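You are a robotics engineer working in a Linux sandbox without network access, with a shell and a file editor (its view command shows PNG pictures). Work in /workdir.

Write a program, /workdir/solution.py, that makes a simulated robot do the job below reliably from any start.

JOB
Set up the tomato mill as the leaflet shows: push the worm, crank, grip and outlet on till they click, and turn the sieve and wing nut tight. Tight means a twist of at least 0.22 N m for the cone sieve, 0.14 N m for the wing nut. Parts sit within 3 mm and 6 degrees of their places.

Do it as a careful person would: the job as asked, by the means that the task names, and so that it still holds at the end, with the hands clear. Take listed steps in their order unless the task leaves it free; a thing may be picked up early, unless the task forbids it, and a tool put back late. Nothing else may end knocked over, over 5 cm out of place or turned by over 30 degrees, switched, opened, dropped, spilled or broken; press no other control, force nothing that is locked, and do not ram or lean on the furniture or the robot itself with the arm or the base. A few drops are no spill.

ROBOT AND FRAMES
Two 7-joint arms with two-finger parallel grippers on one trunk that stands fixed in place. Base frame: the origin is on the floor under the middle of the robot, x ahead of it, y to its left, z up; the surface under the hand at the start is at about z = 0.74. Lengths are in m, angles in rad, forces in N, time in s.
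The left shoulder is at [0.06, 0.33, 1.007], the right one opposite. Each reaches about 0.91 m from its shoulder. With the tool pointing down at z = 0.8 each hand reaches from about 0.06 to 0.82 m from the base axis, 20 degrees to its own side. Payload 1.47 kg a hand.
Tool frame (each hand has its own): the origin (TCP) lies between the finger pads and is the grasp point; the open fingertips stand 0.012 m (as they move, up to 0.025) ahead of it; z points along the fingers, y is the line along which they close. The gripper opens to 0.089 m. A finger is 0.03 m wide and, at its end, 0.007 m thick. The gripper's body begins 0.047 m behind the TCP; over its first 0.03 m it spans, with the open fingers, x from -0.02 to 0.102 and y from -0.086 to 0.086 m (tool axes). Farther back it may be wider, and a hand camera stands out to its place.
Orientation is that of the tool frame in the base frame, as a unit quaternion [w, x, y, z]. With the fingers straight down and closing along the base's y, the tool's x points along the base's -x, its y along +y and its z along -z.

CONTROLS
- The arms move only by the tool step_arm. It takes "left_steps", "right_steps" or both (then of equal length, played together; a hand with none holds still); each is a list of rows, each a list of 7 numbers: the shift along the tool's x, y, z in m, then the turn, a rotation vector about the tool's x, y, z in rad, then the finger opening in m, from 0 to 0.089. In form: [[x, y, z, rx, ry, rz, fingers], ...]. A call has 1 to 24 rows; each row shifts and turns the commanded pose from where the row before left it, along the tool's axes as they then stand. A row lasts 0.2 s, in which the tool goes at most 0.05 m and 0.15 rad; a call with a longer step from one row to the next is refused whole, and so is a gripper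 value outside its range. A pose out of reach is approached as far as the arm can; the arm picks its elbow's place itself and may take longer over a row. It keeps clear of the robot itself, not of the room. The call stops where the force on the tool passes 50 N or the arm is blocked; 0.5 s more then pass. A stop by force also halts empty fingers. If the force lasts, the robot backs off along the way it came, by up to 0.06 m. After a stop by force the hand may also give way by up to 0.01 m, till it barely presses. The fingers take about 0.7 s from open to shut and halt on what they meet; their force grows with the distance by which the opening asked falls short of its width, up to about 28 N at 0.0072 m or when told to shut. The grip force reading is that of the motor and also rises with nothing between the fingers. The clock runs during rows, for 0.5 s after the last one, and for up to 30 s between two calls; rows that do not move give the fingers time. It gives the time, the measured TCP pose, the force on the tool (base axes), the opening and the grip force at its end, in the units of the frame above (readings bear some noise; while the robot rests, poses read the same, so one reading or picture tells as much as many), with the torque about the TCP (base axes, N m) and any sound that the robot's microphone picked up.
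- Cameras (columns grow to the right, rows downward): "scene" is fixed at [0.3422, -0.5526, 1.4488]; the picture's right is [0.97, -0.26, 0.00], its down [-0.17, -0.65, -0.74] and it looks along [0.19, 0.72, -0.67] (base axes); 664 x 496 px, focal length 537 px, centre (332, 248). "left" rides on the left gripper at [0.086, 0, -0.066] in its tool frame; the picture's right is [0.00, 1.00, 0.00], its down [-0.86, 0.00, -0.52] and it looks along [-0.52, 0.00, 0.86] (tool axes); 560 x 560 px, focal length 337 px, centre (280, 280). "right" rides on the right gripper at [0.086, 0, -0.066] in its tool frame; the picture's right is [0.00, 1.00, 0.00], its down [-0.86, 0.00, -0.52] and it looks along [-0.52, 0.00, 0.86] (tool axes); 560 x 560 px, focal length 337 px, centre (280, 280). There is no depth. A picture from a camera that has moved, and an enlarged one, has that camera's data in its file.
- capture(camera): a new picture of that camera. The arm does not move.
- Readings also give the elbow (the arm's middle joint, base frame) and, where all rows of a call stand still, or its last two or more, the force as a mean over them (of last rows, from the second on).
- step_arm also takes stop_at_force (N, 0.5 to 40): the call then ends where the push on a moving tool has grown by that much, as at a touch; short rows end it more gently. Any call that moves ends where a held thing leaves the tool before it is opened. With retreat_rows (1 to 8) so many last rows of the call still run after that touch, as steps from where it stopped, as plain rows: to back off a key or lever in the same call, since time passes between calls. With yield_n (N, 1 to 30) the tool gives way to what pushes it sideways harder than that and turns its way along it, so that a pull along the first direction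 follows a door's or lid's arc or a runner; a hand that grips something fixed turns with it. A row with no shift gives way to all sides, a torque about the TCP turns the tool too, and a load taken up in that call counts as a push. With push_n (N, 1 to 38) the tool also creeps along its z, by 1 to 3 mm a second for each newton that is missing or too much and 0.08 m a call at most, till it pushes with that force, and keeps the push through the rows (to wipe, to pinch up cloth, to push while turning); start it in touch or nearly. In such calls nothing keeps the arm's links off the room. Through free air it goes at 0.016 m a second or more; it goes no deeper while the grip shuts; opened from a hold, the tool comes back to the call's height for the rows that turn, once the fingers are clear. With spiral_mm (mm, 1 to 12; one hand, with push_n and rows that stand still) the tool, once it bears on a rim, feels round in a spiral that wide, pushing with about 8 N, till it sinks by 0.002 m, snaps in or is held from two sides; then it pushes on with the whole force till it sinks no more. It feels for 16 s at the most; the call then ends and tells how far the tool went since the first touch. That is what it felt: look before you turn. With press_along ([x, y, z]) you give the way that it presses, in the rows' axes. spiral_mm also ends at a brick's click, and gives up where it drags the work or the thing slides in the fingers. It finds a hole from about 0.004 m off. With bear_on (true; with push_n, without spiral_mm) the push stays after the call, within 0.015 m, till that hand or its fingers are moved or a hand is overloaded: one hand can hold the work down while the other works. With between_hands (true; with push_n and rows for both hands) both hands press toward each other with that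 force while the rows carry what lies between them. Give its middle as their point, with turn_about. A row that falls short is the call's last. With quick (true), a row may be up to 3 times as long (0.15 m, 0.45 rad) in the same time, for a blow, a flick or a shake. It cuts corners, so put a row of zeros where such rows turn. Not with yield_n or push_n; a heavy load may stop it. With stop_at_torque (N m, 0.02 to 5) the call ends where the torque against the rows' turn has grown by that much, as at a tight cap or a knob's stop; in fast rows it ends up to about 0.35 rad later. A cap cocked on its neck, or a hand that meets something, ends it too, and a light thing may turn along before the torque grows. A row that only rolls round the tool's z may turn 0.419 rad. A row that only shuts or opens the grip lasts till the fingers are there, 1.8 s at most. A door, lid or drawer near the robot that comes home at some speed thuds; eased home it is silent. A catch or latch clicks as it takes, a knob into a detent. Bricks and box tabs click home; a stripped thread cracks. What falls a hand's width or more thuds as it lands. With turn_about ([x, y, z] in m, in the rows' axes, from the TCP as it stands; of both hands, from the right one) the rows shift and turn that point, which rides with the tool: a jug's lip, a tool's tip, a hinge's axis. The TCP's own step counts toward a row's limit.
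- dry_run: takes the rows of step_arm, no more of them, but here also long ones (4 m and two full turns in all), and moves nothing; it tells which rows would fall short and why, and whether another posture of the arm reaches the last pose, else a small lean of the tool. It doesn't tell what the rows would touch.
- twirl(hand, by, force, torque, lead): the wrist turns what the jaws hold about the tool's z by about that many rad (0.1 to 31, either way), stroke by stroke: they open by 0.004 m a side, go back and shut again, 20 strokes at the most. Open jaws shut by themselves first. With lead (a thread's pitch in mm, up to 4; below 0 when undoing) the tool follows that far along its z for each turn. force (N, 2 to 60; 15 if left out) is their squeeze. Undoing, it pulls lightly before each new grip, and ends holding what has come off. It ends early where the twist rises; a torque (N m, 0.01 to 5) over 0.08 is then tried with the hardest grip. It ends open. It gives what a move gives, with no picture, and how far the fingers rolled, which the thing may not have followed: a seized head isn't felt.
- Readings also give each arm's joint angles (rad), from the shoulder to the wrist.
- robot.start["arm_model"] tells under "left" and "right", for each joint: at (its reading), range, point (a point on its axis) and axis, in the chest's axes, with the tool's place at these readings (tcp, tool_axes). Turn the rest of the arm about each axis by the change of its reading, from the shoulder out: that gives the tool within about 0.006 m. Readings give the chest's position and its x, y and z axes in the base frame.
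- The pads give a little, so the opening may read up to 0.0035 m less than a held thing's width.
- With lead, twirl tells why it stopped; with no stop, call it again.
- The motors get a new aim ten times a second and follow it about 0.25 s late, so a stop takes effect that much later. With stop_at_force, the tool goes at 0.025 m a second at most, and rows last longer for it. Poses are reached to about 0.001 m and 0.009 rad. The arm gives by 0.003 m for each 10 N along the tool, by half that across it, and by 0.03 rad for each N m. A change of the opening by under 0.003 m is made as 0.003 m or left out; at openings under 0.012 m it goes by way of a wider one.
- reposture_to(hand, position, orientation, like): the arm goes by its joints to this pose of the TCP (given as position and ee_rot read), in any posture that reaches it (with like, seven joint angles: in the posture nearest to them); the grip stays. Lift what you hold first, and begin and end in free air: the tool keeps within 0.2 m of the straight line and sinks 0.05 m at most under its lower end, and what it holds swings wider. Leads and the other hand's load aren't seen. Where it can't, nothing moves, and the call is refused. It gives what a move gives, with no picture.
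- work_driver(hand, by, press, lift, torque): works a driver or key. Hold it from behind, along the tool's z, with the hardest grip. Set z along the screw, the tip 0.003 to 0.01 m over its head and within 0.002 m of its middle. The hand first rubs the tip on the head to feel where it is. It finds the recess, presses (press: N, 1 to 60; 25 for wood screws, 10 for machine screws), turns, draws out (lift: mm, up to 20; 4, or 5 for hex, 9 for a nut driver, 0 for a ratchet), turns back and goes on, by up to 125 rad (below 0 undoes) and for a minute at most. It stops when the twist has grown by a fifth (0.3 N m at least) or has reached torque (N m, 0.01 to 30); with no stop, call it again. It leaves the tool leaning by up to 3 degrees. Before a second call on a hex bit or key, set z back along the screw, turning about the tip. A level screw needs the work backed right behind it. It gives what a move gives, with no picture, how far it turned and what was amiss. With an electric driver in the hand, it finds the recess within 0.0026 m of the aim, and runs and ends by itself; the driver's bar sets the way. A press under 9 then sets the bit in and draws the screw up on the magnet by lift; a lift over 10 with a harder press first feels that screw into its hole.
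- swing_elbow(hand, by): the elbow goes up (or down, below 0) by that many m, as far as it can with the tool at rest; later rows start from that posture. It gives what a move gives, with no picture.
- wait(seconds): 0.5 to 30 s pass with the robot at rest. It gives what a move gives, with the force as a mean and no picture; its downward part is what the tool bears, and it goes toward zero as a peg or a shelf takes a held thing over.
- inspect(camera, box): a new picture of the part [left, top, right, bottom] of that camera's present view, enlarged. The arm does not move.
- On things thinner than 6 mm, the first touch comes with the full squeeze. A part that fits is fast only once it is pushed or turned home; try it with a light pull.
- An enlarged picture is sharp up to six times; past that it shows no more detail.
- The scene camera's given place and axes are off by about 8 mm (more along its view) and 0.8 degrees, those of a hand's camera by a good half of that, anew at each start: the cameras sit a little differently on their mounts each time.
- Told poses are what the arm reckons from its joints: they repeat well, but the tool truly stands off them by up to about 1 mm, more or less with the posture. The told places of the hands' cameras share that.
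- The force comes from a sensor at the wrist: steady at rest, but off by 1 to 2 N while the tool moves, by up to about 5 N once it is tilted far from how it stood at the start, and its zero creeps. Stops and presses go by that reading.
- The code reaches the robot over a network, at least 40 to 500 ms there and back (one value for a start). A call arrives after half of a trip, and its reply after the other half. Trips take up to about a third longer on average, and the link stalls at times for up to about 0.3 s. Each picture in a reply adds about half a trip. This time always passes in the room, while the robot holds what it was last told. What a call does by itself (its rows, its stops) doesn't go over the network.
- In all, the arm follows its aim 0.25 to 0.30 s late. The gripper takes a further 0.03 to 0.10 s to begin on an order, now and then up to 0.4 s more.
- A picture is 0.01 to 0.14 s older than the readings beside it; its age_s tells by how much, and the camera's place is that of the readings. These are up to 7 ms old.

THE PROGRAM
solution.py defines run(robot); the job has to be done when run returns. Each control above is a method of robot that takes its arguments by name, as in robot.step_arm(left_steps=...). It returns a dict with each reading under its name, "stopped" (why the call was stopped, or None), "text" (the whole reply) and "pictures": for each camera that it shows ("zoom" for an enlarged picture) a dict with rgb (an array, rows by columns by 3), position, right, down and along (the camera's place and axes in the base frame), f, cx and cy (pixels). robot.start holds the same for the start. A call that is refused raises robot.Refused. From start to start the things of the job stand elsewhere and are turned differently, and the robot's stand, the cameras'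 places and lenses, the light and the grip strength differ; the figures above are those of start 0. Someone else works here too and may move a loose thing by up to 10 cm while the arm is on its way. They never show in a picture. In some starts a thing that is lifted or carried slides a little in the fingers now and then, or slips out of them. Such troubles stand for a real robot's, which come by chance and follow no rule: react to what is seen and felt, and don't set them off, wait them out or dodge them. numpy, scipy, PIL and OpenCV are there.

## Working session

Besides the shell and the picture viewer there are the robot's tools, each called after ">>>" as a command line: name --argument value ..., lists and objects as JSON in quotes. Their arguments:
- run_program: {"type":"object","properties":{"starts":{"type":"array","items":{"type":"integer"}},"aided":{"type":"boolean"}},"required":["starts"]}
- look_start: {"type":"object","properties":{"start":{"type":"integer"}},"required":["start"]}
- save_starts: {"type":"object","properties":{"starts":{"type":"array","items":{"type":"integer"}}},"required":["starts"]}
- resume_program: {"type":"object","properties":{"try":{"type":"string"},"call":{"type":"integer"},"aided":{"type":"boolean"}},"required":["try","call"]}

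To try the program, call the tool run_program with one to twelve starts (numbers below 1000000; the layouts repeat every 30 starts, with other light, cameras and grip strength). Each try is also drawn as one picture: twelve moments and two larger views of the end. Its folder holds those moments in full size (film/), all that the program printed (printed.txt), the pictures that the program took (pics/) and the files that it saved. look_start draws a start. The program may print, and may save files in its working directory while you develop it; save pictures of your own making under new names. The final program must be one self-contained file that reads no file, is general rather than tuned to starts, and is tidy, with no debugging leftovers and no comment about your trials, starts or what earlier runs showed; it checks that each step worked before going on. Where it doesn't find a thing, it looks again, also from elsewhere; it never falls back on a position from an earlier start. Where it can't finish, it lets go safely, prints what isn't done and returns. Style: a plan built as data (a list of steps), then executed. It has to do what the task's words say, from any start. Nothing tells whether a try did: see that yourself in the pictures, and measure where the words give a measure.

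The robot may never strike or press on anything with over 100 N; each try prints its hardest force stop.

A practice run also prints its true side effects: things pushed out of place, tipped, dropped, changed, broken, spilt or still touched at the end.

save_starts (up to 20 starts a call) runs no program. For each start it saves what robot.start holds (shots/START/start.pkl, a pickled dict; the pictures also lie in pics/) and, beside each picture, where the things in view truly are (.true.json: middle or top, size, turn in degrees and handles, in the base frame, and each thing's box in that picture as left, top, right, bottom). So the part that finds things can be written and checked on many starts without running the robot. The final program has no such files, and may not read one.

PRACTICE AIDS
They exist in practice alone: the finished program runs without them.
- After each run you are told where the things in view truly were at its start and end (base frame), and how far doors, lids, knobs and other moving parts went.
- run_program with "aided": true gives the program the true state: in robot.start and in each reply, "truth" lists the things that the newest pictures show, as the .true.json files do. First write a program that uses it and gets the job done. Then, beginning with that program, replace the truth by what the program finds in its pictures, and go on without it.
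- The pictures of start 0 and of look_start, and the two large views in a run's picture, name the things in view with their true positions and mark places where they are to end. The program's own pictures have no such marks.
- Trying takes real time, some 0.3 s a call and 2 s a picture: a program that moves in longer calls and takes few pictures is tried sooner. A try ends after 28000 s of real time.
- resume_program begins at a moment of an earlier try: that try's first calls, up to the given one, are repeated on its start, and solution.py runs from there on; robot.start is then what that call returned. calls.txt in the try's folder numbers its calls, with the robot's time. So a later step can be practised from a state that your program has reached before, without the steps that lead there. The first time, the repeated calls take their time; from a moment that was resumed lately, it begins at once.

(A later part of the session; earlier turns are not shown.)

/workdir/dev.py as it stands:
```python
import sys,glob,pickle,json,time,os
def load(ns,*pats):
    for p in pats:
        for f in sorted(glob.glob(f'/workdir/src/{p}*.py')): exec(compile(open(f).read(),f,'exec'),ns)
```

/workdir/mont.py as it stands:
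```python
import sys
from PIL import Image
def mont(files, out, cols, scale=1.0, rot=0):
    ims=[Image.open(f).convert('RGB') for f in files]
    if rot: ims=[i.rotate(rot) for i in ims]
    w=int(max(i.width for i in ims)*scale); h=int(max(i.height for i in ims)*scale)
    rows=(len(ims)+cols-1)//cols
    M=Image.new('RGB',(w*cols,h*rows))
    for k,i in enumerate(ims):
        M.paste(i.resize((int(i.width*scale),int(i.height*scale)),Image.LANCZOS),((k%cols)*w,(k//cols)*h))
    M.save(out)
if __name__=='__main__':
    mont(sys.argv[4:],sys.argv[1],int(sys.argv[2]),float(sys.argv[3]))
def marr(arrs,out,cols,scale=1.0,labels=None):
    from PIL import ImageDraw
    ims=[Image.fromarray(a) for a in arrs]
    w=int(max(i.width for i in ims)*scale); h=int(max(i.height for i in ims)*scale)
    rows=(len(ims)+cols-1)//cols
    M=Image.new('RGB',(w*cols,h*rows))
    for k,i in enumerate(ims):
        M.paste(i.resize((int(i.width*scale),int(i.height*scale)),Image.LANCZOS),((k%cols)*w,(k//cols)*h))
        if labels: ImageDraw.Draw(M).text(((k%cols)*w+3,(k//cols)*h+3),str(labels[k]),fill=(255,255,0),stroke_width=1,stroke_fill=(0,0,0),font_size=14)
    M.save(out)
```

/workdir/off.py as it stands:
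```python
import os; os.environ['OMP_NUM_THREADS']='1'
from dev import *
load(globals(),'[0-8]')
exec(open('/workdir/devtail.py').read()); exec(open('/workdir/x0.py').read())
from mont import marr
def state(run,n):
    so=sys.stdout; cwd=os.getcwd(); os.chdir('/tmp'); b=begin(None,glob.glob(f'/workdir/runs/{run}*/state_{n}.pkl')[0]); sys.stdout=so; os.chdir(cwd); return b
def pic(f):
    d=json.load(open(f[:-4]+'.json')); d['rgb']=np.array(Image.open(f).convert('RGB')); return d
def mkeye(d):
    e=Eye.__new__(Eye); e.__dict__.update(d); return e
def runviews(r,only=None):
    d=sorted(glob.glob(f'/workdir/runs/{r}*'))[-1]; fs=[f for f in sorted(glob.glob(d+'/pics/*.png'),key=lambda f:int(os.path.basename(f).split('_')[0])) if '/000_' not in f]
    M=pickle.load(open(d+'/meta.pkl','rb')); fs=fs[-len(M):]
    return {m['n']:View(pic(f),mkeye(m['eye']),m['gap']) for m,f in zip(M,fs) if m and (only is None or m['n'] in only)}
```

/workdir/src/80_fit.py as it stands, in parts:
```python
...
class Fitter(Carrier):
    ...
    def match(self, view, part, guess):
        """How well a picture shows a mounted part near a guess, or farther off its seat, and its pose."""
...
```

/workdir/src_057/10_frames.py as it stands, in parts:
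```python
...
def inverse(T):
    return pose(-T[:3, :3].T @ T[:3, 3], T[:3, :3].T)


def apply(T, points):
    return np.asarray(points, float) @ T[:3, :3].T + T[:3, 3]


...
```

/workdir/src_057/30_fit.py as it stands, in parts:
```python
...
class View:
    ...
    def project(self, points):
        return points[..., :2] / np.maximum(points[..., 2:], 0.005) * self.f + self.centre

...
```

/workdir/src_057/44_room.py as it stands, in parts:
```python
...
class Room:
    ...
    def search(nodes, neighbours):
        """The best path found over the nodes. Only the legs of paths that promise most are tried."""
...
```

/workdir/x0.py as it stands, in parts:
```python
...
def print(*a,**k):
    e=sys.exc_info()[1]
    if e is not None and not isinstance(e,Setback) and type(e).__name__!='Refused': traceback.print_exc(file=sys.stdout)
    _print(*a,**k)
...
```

```bash
cd /workdir && ./ov2 063 | grep -v "test drop"
```

```text
## 063_start10
[131] TESTDROP bush [ 72.59 -76.94  -6.03]
[139] FOUND bush [  75.   65. -125.] up [ 0. -0.  1.]
[155] TESTDROP bush [-41.83 306.15  34.75]
[163] FOUND bush [  -2.  294. -125.] up [-0.  0.  1.]
[173] FOUND sieve [-70. 168. -75.] up [-0.  0.  1.]
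slide the bush on the shaft: a part has been moved
[237] TESTDROP wing nut [-210.69   40.6   -93.49]
[247] FOUND wing nut [-216.   44. -117.] up [-0.  0.  1.]
[333] TESTDROP wing nut [   0.05 -115.09   -0.66]
[361] FOUND wing nut [ -10.   91. -120.] up [-0.16  0.99 -0.01]
turn the wing nut tight: no hand can bring the wing nut to its place
[361] wing nut FAILED real 1611s cpu 503s
## 063_start11
[ 97] FOUND sieve [-107.  127.  -76.] up [-0.  0.  1.]
slide the bush on the shaft: a part has been moved
[116] TESTDROP bush [-209.81 -139.89 -100.05]
[126] FOUND bush [-209. -143. -125.] up [-0. -0.  1.]
[137] TESTDROP bush [-157.34  -89.49  -43.73]
[145] FOUND bush [-196.  -46. -125.] up [-0.  0.  1.]
[184] TESTDROP grip [-157.38 -130.39  -71.5 ]
push the crank on till it clicks: the right arm stopped on its way: stopped in row 2 (right hand): the force on the tool changed by as much as was asked; the co
Traceback (most recent call last):
  File "solution.py", line 2221, in carry_out
    fitter.take_stock(step.part)
  File "solution.py", line 2351, in _ts2
    snapshot(self,'setback'); _ts(self,part)
  File "solution.py", line 2158, in take_stock
    self.find_again(load)
  File "solution.py", line 2182, in find_again
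    self.search(part, self.poses[part][:3, 3])
  File "solution.py", line 2389, in _se2
    _se(self,part,near); T=self.poses[part]; P('FOUND',part.name,np.round((apply(T,part.shape.middle)-ORG)*1000),'up',T[2,:3])
  File "solution.py", line 2321, in g
    out=f(self,*a,**k)
  File "solution.py", line 1460, in search
    view = self.overview(hand, x, y)
  File "solution.py", line 1427, in overview
    self.look_from(hand, viewpoints(apply(self.mill, (x, y, -AXIS_HEIGHT)), 0.42, (180,), (70, 80, 90)),
  File "solution.py", line 1369, in look_from
    self.travel(hand, self.handiest(hand, tools, costs, self.room(self.things())))
  File "solution.py", line 1334, in travel
    rig.rest()
  File "solution.py", line 2383, in _rest2
    p=BB[0].held[hand][0]; P('TESTDROP',p.name,(apply(BB[0].load(hand),p.shape.middle)-ORG)*1000)
KeyError: 'right'
push the crank on till it clicks: 'right'
[196] FOUND grip [-172. -159. -102.] up [-0.  0.  1.]
[282] FOUND grip [-169. -152. -118.] up [1.   0.   0.06]
turn the wing nut tight: a part has been moved
[294] TESTDROP wing nut [-125.92  -94.9   -52.62]
[302] FOUND wing nut [-134.  -93. -118.] up [0. 0. 1.]
[343] TESTDROP grip [-228.41 -160.08  -78.26]
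[354] FOUND grip [-238. -211. -118.] up [ 1.   -0.    0.02]
[367] TESTDROP wing nut [-133.38   31.29   -2.95]
[397] FOUND wing nut [ -85. -116. -120.] up [-0.33  0.95 -0.01]
turn the wing nut tight: no hand can bring the wing nut to its place
[397] wing nut FAILED real 1616s cpu 435s
## 063_start12
[ 53] TESTDROP wing nut [-113.96  -78.25  -40.71]
[ 65] FOUND wing nut [-128. -110. -120.] up [-0.03  1.   -0.02]
[ 86] TESTDROP grip [-123.38    5.36   41.35]
[ 98] FOUND grip [ -84.   11. -117.] up [1.   0.01 0.03]
[187] TESTDROP bush [  -0.22 -108.75   -0.39]
[195] FOUND bush [ 141.   47. -125.] up [-0. -0.  1.]
slide the bush on the shaft: no hand can bring the bush to its place
[195] bush FAILED real 697s cpu 233s
## 063_start5
[113] TESTDROP bush [  -1.06 -109.18   -0.55]
[121] FOUND bush [  -1.  -65. -125.] up [-0.  0.  1.]
[138] TESTDROP bush [ -55.53 -119.72  -69.18]
[146] FOUND bush [-126.  -86. -125.] up [-0.  0.  1.]
[162] FOUND wing nut [-134.  -63. -117.] up [-0.  0.  1.]
slide the bush on the shaft: a part has been moved
[232] TESTDROP wing nut [-230.87 -160.66  -93.65]
[240] FOUND wing nut [-232. -159. -117.] up [-0.  0.  1.]
[292] TESTDROP grip [ -39.18 -144.     27.83]
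[302] FOUND grip [ -93. -165. -117.] up [1.   0.01 0.08]
[399] TESTDROP wing nut [   0.24 -116.41   17.01]
[416] FOUND wing nut [   7.  -54. -120.] up [0.   1.   0.09]
turn the wing nut tight: no hand can bring the wing nut to its place
[416] wing nut FAILED real 1708s cpu 494s
## 063_start7
[162] TESTDROP bush [  -1.4  -106.93    0.99]
[170] FOUND bush [ 111.   84. -125.] up [-0. -0.  1.]
[186] TESTDROP bush [ 46.8  136.09  18.19]
[194] FOUND bush [  63.  164. -125.] up [0. 0. 1.]
[334] TESTDROP wing nut [-109.79  -84.81   92.85]
[342] FOUND wing nut [-243.  -95. -118.] up [-0.  0.  1.]
[355] TESTDROP wing nut [-76.35 -36.74  41.39]
[371] FOUND wing nut [ -93. -114. -117.] up [-0. -0.  1.]
[384] FOUND grip [-128. -163. -118.] up [ 0.99 -0.01 -0.12]
turn the wing nut tight: a part has been moved
[530] TESTDROP grip [-167.73 -113.73  -92.  ]
[540] FOUND grip [-171. -112. -118.] up [ 1.   -0.01  0.06]
[557] TESTDROP grip [  -1.89 -146.38  -89.86]
[569] FOUND grip [  44. -137. -118.] up [1.   0.02 0.01]
[587] TESTDROP grip [  44.88 -136.7    -0.63]
[596] FOUND grip [ 121.  -22. -118.] up [ 0.99 -0.02  0.1 ]
[617] TESTDROP grip [-99.35 -31.9   41.15]
[627] FOUND grip [-306.  100. -117.] up [0.99 0.   0.16]
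[661] FOUND grip [-307.  264. -118.] up [ 1.   -0.01  0.07]
push the grip on till it clicks: a part has been moved
push the grip on till it clicks: the grip is nowhere to be seen
[723] FOUND grip [ -30.   28. -117.] up [0.99 0.02 0.13]
push the grip on till it clicks: no hand can bring the grip to its place
[729] grip FAILED real 2168s cpu 530s
## 063_start9
[ 51] FOUND worm [310. 197. 767.] up [-1.   -0.01 -0.01]
[150] TESTDROP bush [-67.39 -87.37 -31.43]
[158] FOUND bush [-129.  -44. -125.] up [-0.  0.  1.]
[207] TESTDROP bush [   3.53 -137.09   26.47]
[215] FOUND bush [  -2. -160. -125.] up [ 0. -0.  1.]
[225] FOUND grip [  14.  -80. -118.] up [1.   0.   0.02]
slide the bush on the shaft: a part has been moved
push the crank on till it clicks: no hand can bring the crank to its place
push the crank on till it clicks: no hand can bring the crank to its place
[965] crank FAILED real 4673s cpu 2450s
```

```bash
cd /workdir && sed -n 1,169p src/32_find.py; grep -E "close_look.*grip|load grip|TRUTH crank grip" runs/063_start7/log.txt | awk -F'[][]' '$2>370' | cut -c1-110 | head -60
```

```text
# ---------------------------------------------------------------- finding shapes

def nudged(T, x, about=(0, 0, 0)):
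    """T shifted and turned along the base's axes by six numbers, about a point of its own."""
    pivot = apply(T, about)
    return pose(pivot + x[:3]) @ turn(x[3:6]) @ pose(-pivot) @ T


def likeness(view, colour):
    """How near each pixel's hue is to a colour (0 to 1); a paler or deeper shade counts for less."""
    colour = np.float32(colour)
    off = tones(view.rgb, 1.2)[..., 1:] - view.eye.grey - colour
    shade = (off @ colour / (colour @ colour + 0.001))[..., None] * colour
    return np.exp(-0.5 * ((off - 0.4 * shade) ** 2).sum(-1) / (0.035 + 0.12 * np.linalg.norm(colour)) ** 2)


WAYS = 12   # edges are told apart by so many directions


@functools.lru_cache(maxsize=4)
def edge_maps(view):
    """How well each pixel suits an edge of each direction, beyond the clutter round it."""
    slope, maps = view.slope(1), []
    size = (slope ** 2).sum(-1)
    for angle in np.arange(WAYS) * np.pi / WAYS:
        square_on = (slope @ np.float32([np.cos(angle), np.sin(angle)])) ** 2 / (size + 1e-9)
        near = cv2.GaussianBlur(cv2.dilate(square_on ** 6 * size / (size + 3), np.ones((3, 3))), (0, 0), 0.8)
        maps.append(near - 0.6 * cv2.GaussianBlur(near, (0, 0), 7))
    return np.array(maps)


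class Chart:
    """A picture made ready for a search: its edges, without those of the things that are known."""

    def __init__(self, view, things):
        self.view = view
        free = np.ones(view.rgb.shape[:2], np.uint8)
        cover = view.cover(things)
        for triangle in np.round(view.project(cover[cover[:, :, 2].min(1) > 0.006])).astype(np.int32):
            cv2.fillConvexPoly(free, triangle, 0)
        self.free = cv2.erode(free, np.ones((7, 7)), borderValue=0).astype(np.float32)
        self.edges = edge_maps(view) * self.free

    def pixels(self, points, shifts):
        """Flat pixel numbers of base-frame points for each shift over the counter: shifts by points."""
        to_camera = inverse(self.view.camera)
        seen, moved = apply(to_camera, points).astype(np.float32), (shifts @ to_camera[:3, :2].T).astype(np.float32)
        scale = self.view.f / np.maximum(seen[:, 2] + moved[:, 2:], 0.01)
        column, row = (np.clip((seen[:, k] + moved[:, k:k + 1]) * scale + float(self.view.centre[k] + 0.5),
                               0, int(self.view.size[k]) - 1).astype(np.int32) for k in (0, 1))
        return row * int(self.view.size[0]) + column

    def votes(self, shape, T, shifts, hues):
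        """For the shape at T, moved by each shift: how well the picture shows it, and how much could show."""
        local = inverse(self.view.camera) @ T
        edge, part, normals, _ = shape.outline(inverse(local)[:3, 3], 70)
        points, front = shape.on_edges(edge, part), shape.front(local)
        keep = ~hidden(apply(local, points), front)
        points, normals = points[keep], normals[keep] @ local[:3, :3].T
        way = np.round(np.arctan2(normals[:, 1], normals[:, 0]) * WAYS / np.pi).astype(np.int32) % WAYS
        pixels = self.pixels(apply(T, points), shifts)
        votes = self.edges.take(pixels + way * self.free.size).mean(1)
        if hues is not None:
            votes *= 0.15 + hues.take(self.pixels(apply(T, shape.dots), shifts)).mean(1)
        return votes, self.free.take(pixels[:, ::2]).mean(1)


def sweep(charts, shape, rests, area, colour=None, count=4, step=0.003):
    """Tries the shape in each of its rests all over an area of the counter; gives the likeliest poses."""
    grid = np.stack(np.meshgrid(*[np.arange(low, high, step) for low, high in zip(*area)], indexing="ij"), -1)
    spots = grid.reshape(-1, 2)
    hues = [None if colour is None else likeness(chart.view, colour) for chart in charts]
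    middle, busy = apply(rests[0], shape.middle)[None], []
    for chart, hue in zip(charts, hues):
        marks = chart.edges.max(0) * (1 if hue is None else cv2.dilate(hue, np.ones((5, 5))))
        width = 2 * int(min(shape.radius, 0.04) * chart.view.f / (chart.view.camera[2, 3] - TABLE)) + 1
        busy.append(cv2.blur(marks, (width, width)).ravel()[chart.pixels(middle, spots)[:, 0]] > 0.04)
    worth = np.flatnonzero(np.any(busy, 0))
    _, patches = np.unique(np.floor(spots[worth] / 0.15), axis=0, return_inverse=True)
    best, which = np.zeros(len(spots)), np.zeros(len(spots), int)
    for patch in np.unique(patches):
        cells = worth[patches == patch]
        centre = spots[cells].mean(0)
        useful = [k for k in range(len(charts)) if busy[k][cells].any()]
        for number, rest in enumerate(rests):
            votes, seen = np.sum([charts[k].votes(shape, shift(*centre) @ rest, spots[cells] - centre, hues[k])
                                  for k in useful], 0)
            score = votes / (seen + 0.6)
            which[cells[score > best[cells]]] = number
            best[cells] = np.maximum(best[cells], score)
    around = ndimage.maximum_filter(best.reshape(grid.shape[:2]), int(max(0.02, min(shape.radius, 0.06)) / step)).ravel()
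    peaks = np.flatnonzero((best == around) & (best > 0.5 * best.max()))
    return [shift(*spots[k]) @ rests[which[k]] for k in peaks[np.argsort(-best[peaks])][:count]]


def settle(views, shape, T, spread, reaches, things=(), count=400, play=0.4 * MM):
    """The pose near T at which the shape fits the pictures, and the share of its edges that they bear out.

    Each picture's place may be off by play.
    """
    def place(view, k):
        to_camera = inverse(view.camera)
        return lambda x: to_camera @ pose(x[6 + 3 * k:9 + 3 * k]) @ nudged(T, x, shape.middle)

    sights = [Sight(view, shape, place(view, k), view.cover(things), count) for k, view in enumerate(views)]
    x, support = fit(sights, np.r_[spread, np.full(3 * len(views), play)], reaches)
    return nudged(T, x, shape.middle), support


def calibrate(eyes, views, mill, reaches):
    """Sets both eyes right by pictures of the mill and of their own fingers; gives the mill's pose."""
    def own_numbers(eye, x):
        return x[6 + 9 * eyes.index(eye):][:9]

    def fingers_in(view):
        return lambda x: inverse(view.eye.mount @ twist(own_numbers(view.eye, x)[:6]))

    def mill_in(view, k):
        to_tool, to_camera = inverse(view.tool), fingers_in(view)
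        return lambda x: (to_camera(x) @ to_tool @ pose(x[24 + 3 * k:][:3] - own_numbers(view.eye, x)[6:])
                          @ nudged(mill, x))

    sights = [Sight(view, MILL, mill_in(view, k), view.cover()) for k, view in enumerate(views)]
    own = [Sight(view, fingers(view.gap), fingers_in(view), knuckles(view.gap).front(inverse(view.eye.mount)))
           for view in views]
    spread = MM * np.r_[10, 10, 0.01, 0.01, 0.01, 10, np.tile((4, 4, 8, 10, 10, 10, 0.6, 0.6, 0.6), 2),
                        np.full(3 * len(views), 0.3)]
    x, _ = fit(own, spread, [reach / 2 for reach in reaches if reach > 2])
    x, _ = fit(sights + own, spread, reaches, x)
    for eye in eyes:
        eye.mount, eye.offset = eye.mount @ twist(own_numbers(eye, x)[:6]), eye.offset + own_numbers(eye, x)[6:]
    return nudged(mill, x)


def examine(views, part, guess, things, reaches):
    """Fits a resting part near a guess; gives a score from its edges and colour, and its pose."""
    fits = [settle(views, part.shape, start, freedom(part, start), reaches, things, 600 if part is WORM else 300)
            for start in screwed_on(part, guess)]
    T, support = max(fits, key=lambda entry: entry[1])
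    hues = []
    for view in views:
        dots = apply(inverse(view.camera) @ T, part.shape.dots)
        pixels = view.project(dots)
        column, row = pixels[view.shows(pixels) & ~hidden(dots, view.cover(things))].astype(int).T
        hues += list(likeness(view, part.colour)[row, column])
    return support * min(1, 0.3 + 1.4 * sum(hues) / (len(hues) + 1)), T


def candidates(views, part, things, area, usual):
    """Poses at which the pictures seem to show the part, with their scores, the best first."""
    guesses = sweep([Chart(view, things) for view in views], part.shape, rests_of(part, usual), area, part.colour)
    return sorted((examine(views, part, guess, things, (5, 3, 2)) for guess in guesses), key=lambda entry: -entry[0])


def screwed_on(part, T):
    """Poses that look much like T: the worm's flights fit again when it is screwed along."""
    if part is not WORM:
        return [T]
    return [T @ shift(z=0.02 * turns) @ turn(Z * 2 * np.pi * turns) for turns in np.linspace(-1, 1, 9)]


def freedom(part, T):
    """How far a resting part may be from where it seems to be, in each of six ways."""
    if abs(T[2, 2]) > 0.999:
        return 0.005, 0.005, 0.0003, 1e-4, 1e-4, 0.2 if part.sides else 1e-4
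    lean = {WORM: 0.03, CRANK: 0.002}.get(part, 0.05)
    return 0.005, 0.005, 0.002 if part is WORM else 0.0007, lean, lean, 0.2


[376] close_look left grip 0.07 [526.7  -99.67 768.52] moved [4.26 0.  ]
[382] close_look right grip 0.4 [ 514.73 -151.15  768.49] moved [0.61 0.  ]
[383] close_look right grip 0.29 [ 530.8  -127.2   768.49] moved [1.96 0.  ]
[384] close_look right grip 0.62 [ 522.7  -144.09  751.71] moved [2.14 5.08]
[522] close_look right grip 0.61 [ 523.09 -143.27  751.58] moved [1.16 1.55]
[529] load grip 0.5254381261094888 change in tool [ 0.97  0.91 -0.81  0.33  0.12 -0.48] middle [-127.72 -160.7
[529] TRUTH crank grip [-128.27 -161.7   -78.77] yaw -36.0 tilt 90 {}
[538] close_look right grip 0.38 [ 467.91 -105.57  768.45] moved [0.91 0.  ]
[539] close_look right grip 0.31 [487.51 -84.32 768.48] moved [3.12 0.  ]
[540] close_look right grip 0.89 [479.2  -93.32 751.51] moved [0.53 0.98]
[547] close_look right grip 0.85 [479.38 -92.6  751.96] moved [2.35 3.54]
[554] load grip 0.8114160181707661 change in tool [ 0.02  0.11 -0.61 -0.25 -0.08 -0.22] middle [-170.26 -111.7
[554] TRUTH crank grip [-170.27 -111.7   -77.77] yaw -45.0 tilt 90 {}
[566] close_look right grip 0.34 [ 693.9  -130.22  768.45] moved [0.63 0.  ]
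[567] close_look right grip 0.26 [341.56   1.88 768.47] moved [0.98 0.  ]
[568] close_look right grip 0.29 [ 685.93 -103.34  768.46] moved [2.98 0.  ]
[569] close_look right grip 0.9 [ 694.24 -118.12  751.88] moved [1.61 3.21]
[577] close_look right grip 0.88 [ 694.13 -117.83  751.99] moved [0.41 0.34]
[584] load grip 0.8186347616952412 change in tool [-0.43 -0.28 -0.44 -0.33  0.31  0.04] middle [  44.11 -136.9
[584] TRUTH crank grip [  44.73 -136.7   -77.77] yaw -168.0 tilt 90 {}
[595] close_look right grip 0.34 [758.76 -17.85 768.52] moved [2.11 0.  ]
[596] close_look right grip 0.88 [771.04  -3.16 751.84] moved [2.73 5.23]
[606] close_look right grip 0.88 [770.93  -2.51 751.65] moved [0.76 1.18]
[614] load grip 0.8240436893767652 change in tool [ 0.37  0.14 -0.9  -0.1   0.76 -0.23] middle [120.37 -21.04 
[614] TRUTH crank grip [120.73 -20.7  -77.77] yaw 119.0 tilt 86 {}
[625] close_look right grip 0.29 [600.98  38.38 768.45] moved [1.09 0.  ]
[626] close_look right grip 0.39 [343.87 159.65 752.4 ] moved [0.45 0.87]
[627] close_look right grip 0.47 [343.77 118.54 752.28] moved [3.7  7.26]
[635] close_look left grip 0.19 [339.68 115.26 752.28] moved [6.27 3.05]
[641] close_look right grip 0.23 [602.58  36.96 768.53] moved [1.85 0.  ]
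[642] close_look right grip 0.23 [602.55  36.94 768.53] moved [1.86 0.  ]
[646] close_look right grip 0.22 [603.06  37.19 768.48] moved [1.28 0.  ]
[647] close_look right grip 0.21 [602.78  36.93 768.52] moved [1.37 0.  ]
[651] close_look right grip 0.38 [602.27  38.21 768.52] moved [2.17 0.  ]
[652] close_look right grip 0.38 [602.44  38.12 768.53] moved [2.36 0.  ]
[653] close_look right grip 0.3 [ 342.39 -149.9   752.4 ] moved [0.62 1.5 ]
[659] close_look left grip 0.23 [341.67 335.41 768.48] moved [0.65 0.  ]
[660] close_look left grip 0.26 [339.33 266.59 768.48] moved [3.76 0.  ]
[661] close_look left grip 0.43 [343.14 282.5  752.12] moved [3.64 1.28]
[674] close_look left grip 0.2 [345.11 279.45 752.25] moved [ 5.08 11.13]
[678] close_look left grip 0.26 [341.51 325.36 768.53] moved [0.45 0.  ]
[679] close_look left grip 0.25 [341.51 258.35 768.48] moved [2.93 0.  ]
[680] close_look left grip 0.28 [341.95 341.91 752.4 ] moved [0.29 0.79]
[681] close_look left grip 0.25 [341.54 325.28 768.55] moved [0.42 0.  ]
[682] close_look left grip 0.22 [342.02 375.79 752.25] moved [1.22 2.4 ]
[686] close_look left grip 0.24 [602.06  36.31 768.45] moved [1.34 0.  ]
[687] close_look left grip 0.24 [602.06  36.34 768.47] moved [1.32 0.  ]
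[693] close_look right grip 0.21 [603.47  37.77 768.52] moved [0.86 0.  ]
[694] close_look right grip 0.21 [603.22  37.01 768.5 ] moved [1.26 0.  ]
[700] close_look left grip 0.17 [342.61 413.96 768.51] moved [2.26 0.  ]
[701] close_look left grip 0.38 [346.33 389.13 752.25] moved [1.12 2.24]
[702] close_look left grip 0.21 [346.83 429.1  752.27] moved [1.15 0.29]
[711] close_look right grip 0.39 [603.23  38.77 768.49] moved [1.18 0.  ]
[712] close_look right grip 0.38 [602.37  38.34 768.48] moved [1.14 0.  ]
[713] close_look right grip 0.41 [ 342.43 -200.25  752.15] moved [1.74 3.29]
[714] close_look right grip 0.35 [ 342.58 -149.45  752.22] moved [0.88 1.31]
[715] close_look right grip 0.29 [ 342.41 -216.71  752.17] moved [1.03 1.3 ]
[722] close_look right grip 0.38 [602.08  39.22 768.46] moved [0.97 0.  ]
[723] close_look right grip 0.78 [619.82  47.2  753.04] moved [0.63 3.61]
```

```bash
cd /workdir && cp -r src src_063 && python - <<'E'
import re,glob,numpy as np,collections
S=collections.defaultdict(list)
for f in sorted(glob.glob('runs/05[7-9]_*/log.txt')+glob.glob('runs/06[0-3]_*/log.txt')):
    for l in open(f):
        if 'SNAPSHOT' in l: break
        m=re.match(r'\[ *\d+\] close_look \w+ ([a-z ]+) ([\d.]+)',l)
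        if m and float(m[2])>0.25: S[m[1]].append(float(m[2]))
for k,v in S.items(): print(k,len(v),sorted(v)[:9])
E
cat > t37.py <<'E'
from off import *
# the counter's front edge, from the overview pictures
ims=[]
for r in ('063_start7','063_start9'):
    b=state(r,int(re.search(r'\[ *(\d+)\] SNAPSHOT',open(f'runs/{r}/log.txt').read())[1]))
    V=[v for n,v in runviews(r,range(18,34)).items() if v.f<400][-1]; im=V.rgb.copy()
    for x in (-0.305,-0.33,-0.28):
        for y in np.arange(-0.3,0.3,0.01):
            p=V.project(apply(inverse(V.camera),[apply(b.mill,(x,y,-0.13))]))[0]; cv2.circle(im,tuple(np.round(p).astype(int).tolist()),1,(255,0,0) if x==-0.305 else (0,0,255),-1)
    ims.append(im)
Image.fromarray(np.hstack(ims)).save('v/m1.png')
E
python t37.py
```

```text
hopper 46 [0.67, 0.71, 0.71, 0.72, 0.73, 0.73, 0.73, 0.74, 0.75]
outlet 46 [0.6, 0.61, 0.61, 0.63, 0.65, 0.71, 0.72, 0.73, 0.73]
cup 46 [0.63, 0.67, 0.7, 0.7, 0.7, 0.71, 0.72, 0.72, 0.72]
pusher 46 [0.75, 0.75, 0.78, 0.78, 0.79, 0.79, 0.79, 0.79, 0.79]
grip 46 [0.67, 0.85, 0.86, 0.86, 0.86, 0.87, 0.88, 0.88, 0.88]
bush 46 [0.61, 0.64, 0.65, 0.66, 0.67, 0.67, 0.68, 0.69, 0.7]
sieve 46 [0.66, 0.66, 0.68, 0.69, 0.69, 0.7, 0.7, 0.71, 0.71]
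dish 46 [0.79, 0.8, 0.8, 0.84, 0.84, 0.84, 0.85, 0.86, 0.86]
worm 52 [0.28, 0.3, 0.3, 0.33, 0.38, 0.4, 0.59, 0.61, 0.61]
crank 46 [0.45, 0.49, 0.49, 0.49, 0.55, 0.55, 0.55, 0.58, 0.58]
wing nut 46 [0.5, 0.55, 0.62, 0.64, 0.64, 0.64, 0.65, 0.65, 0.65]
```

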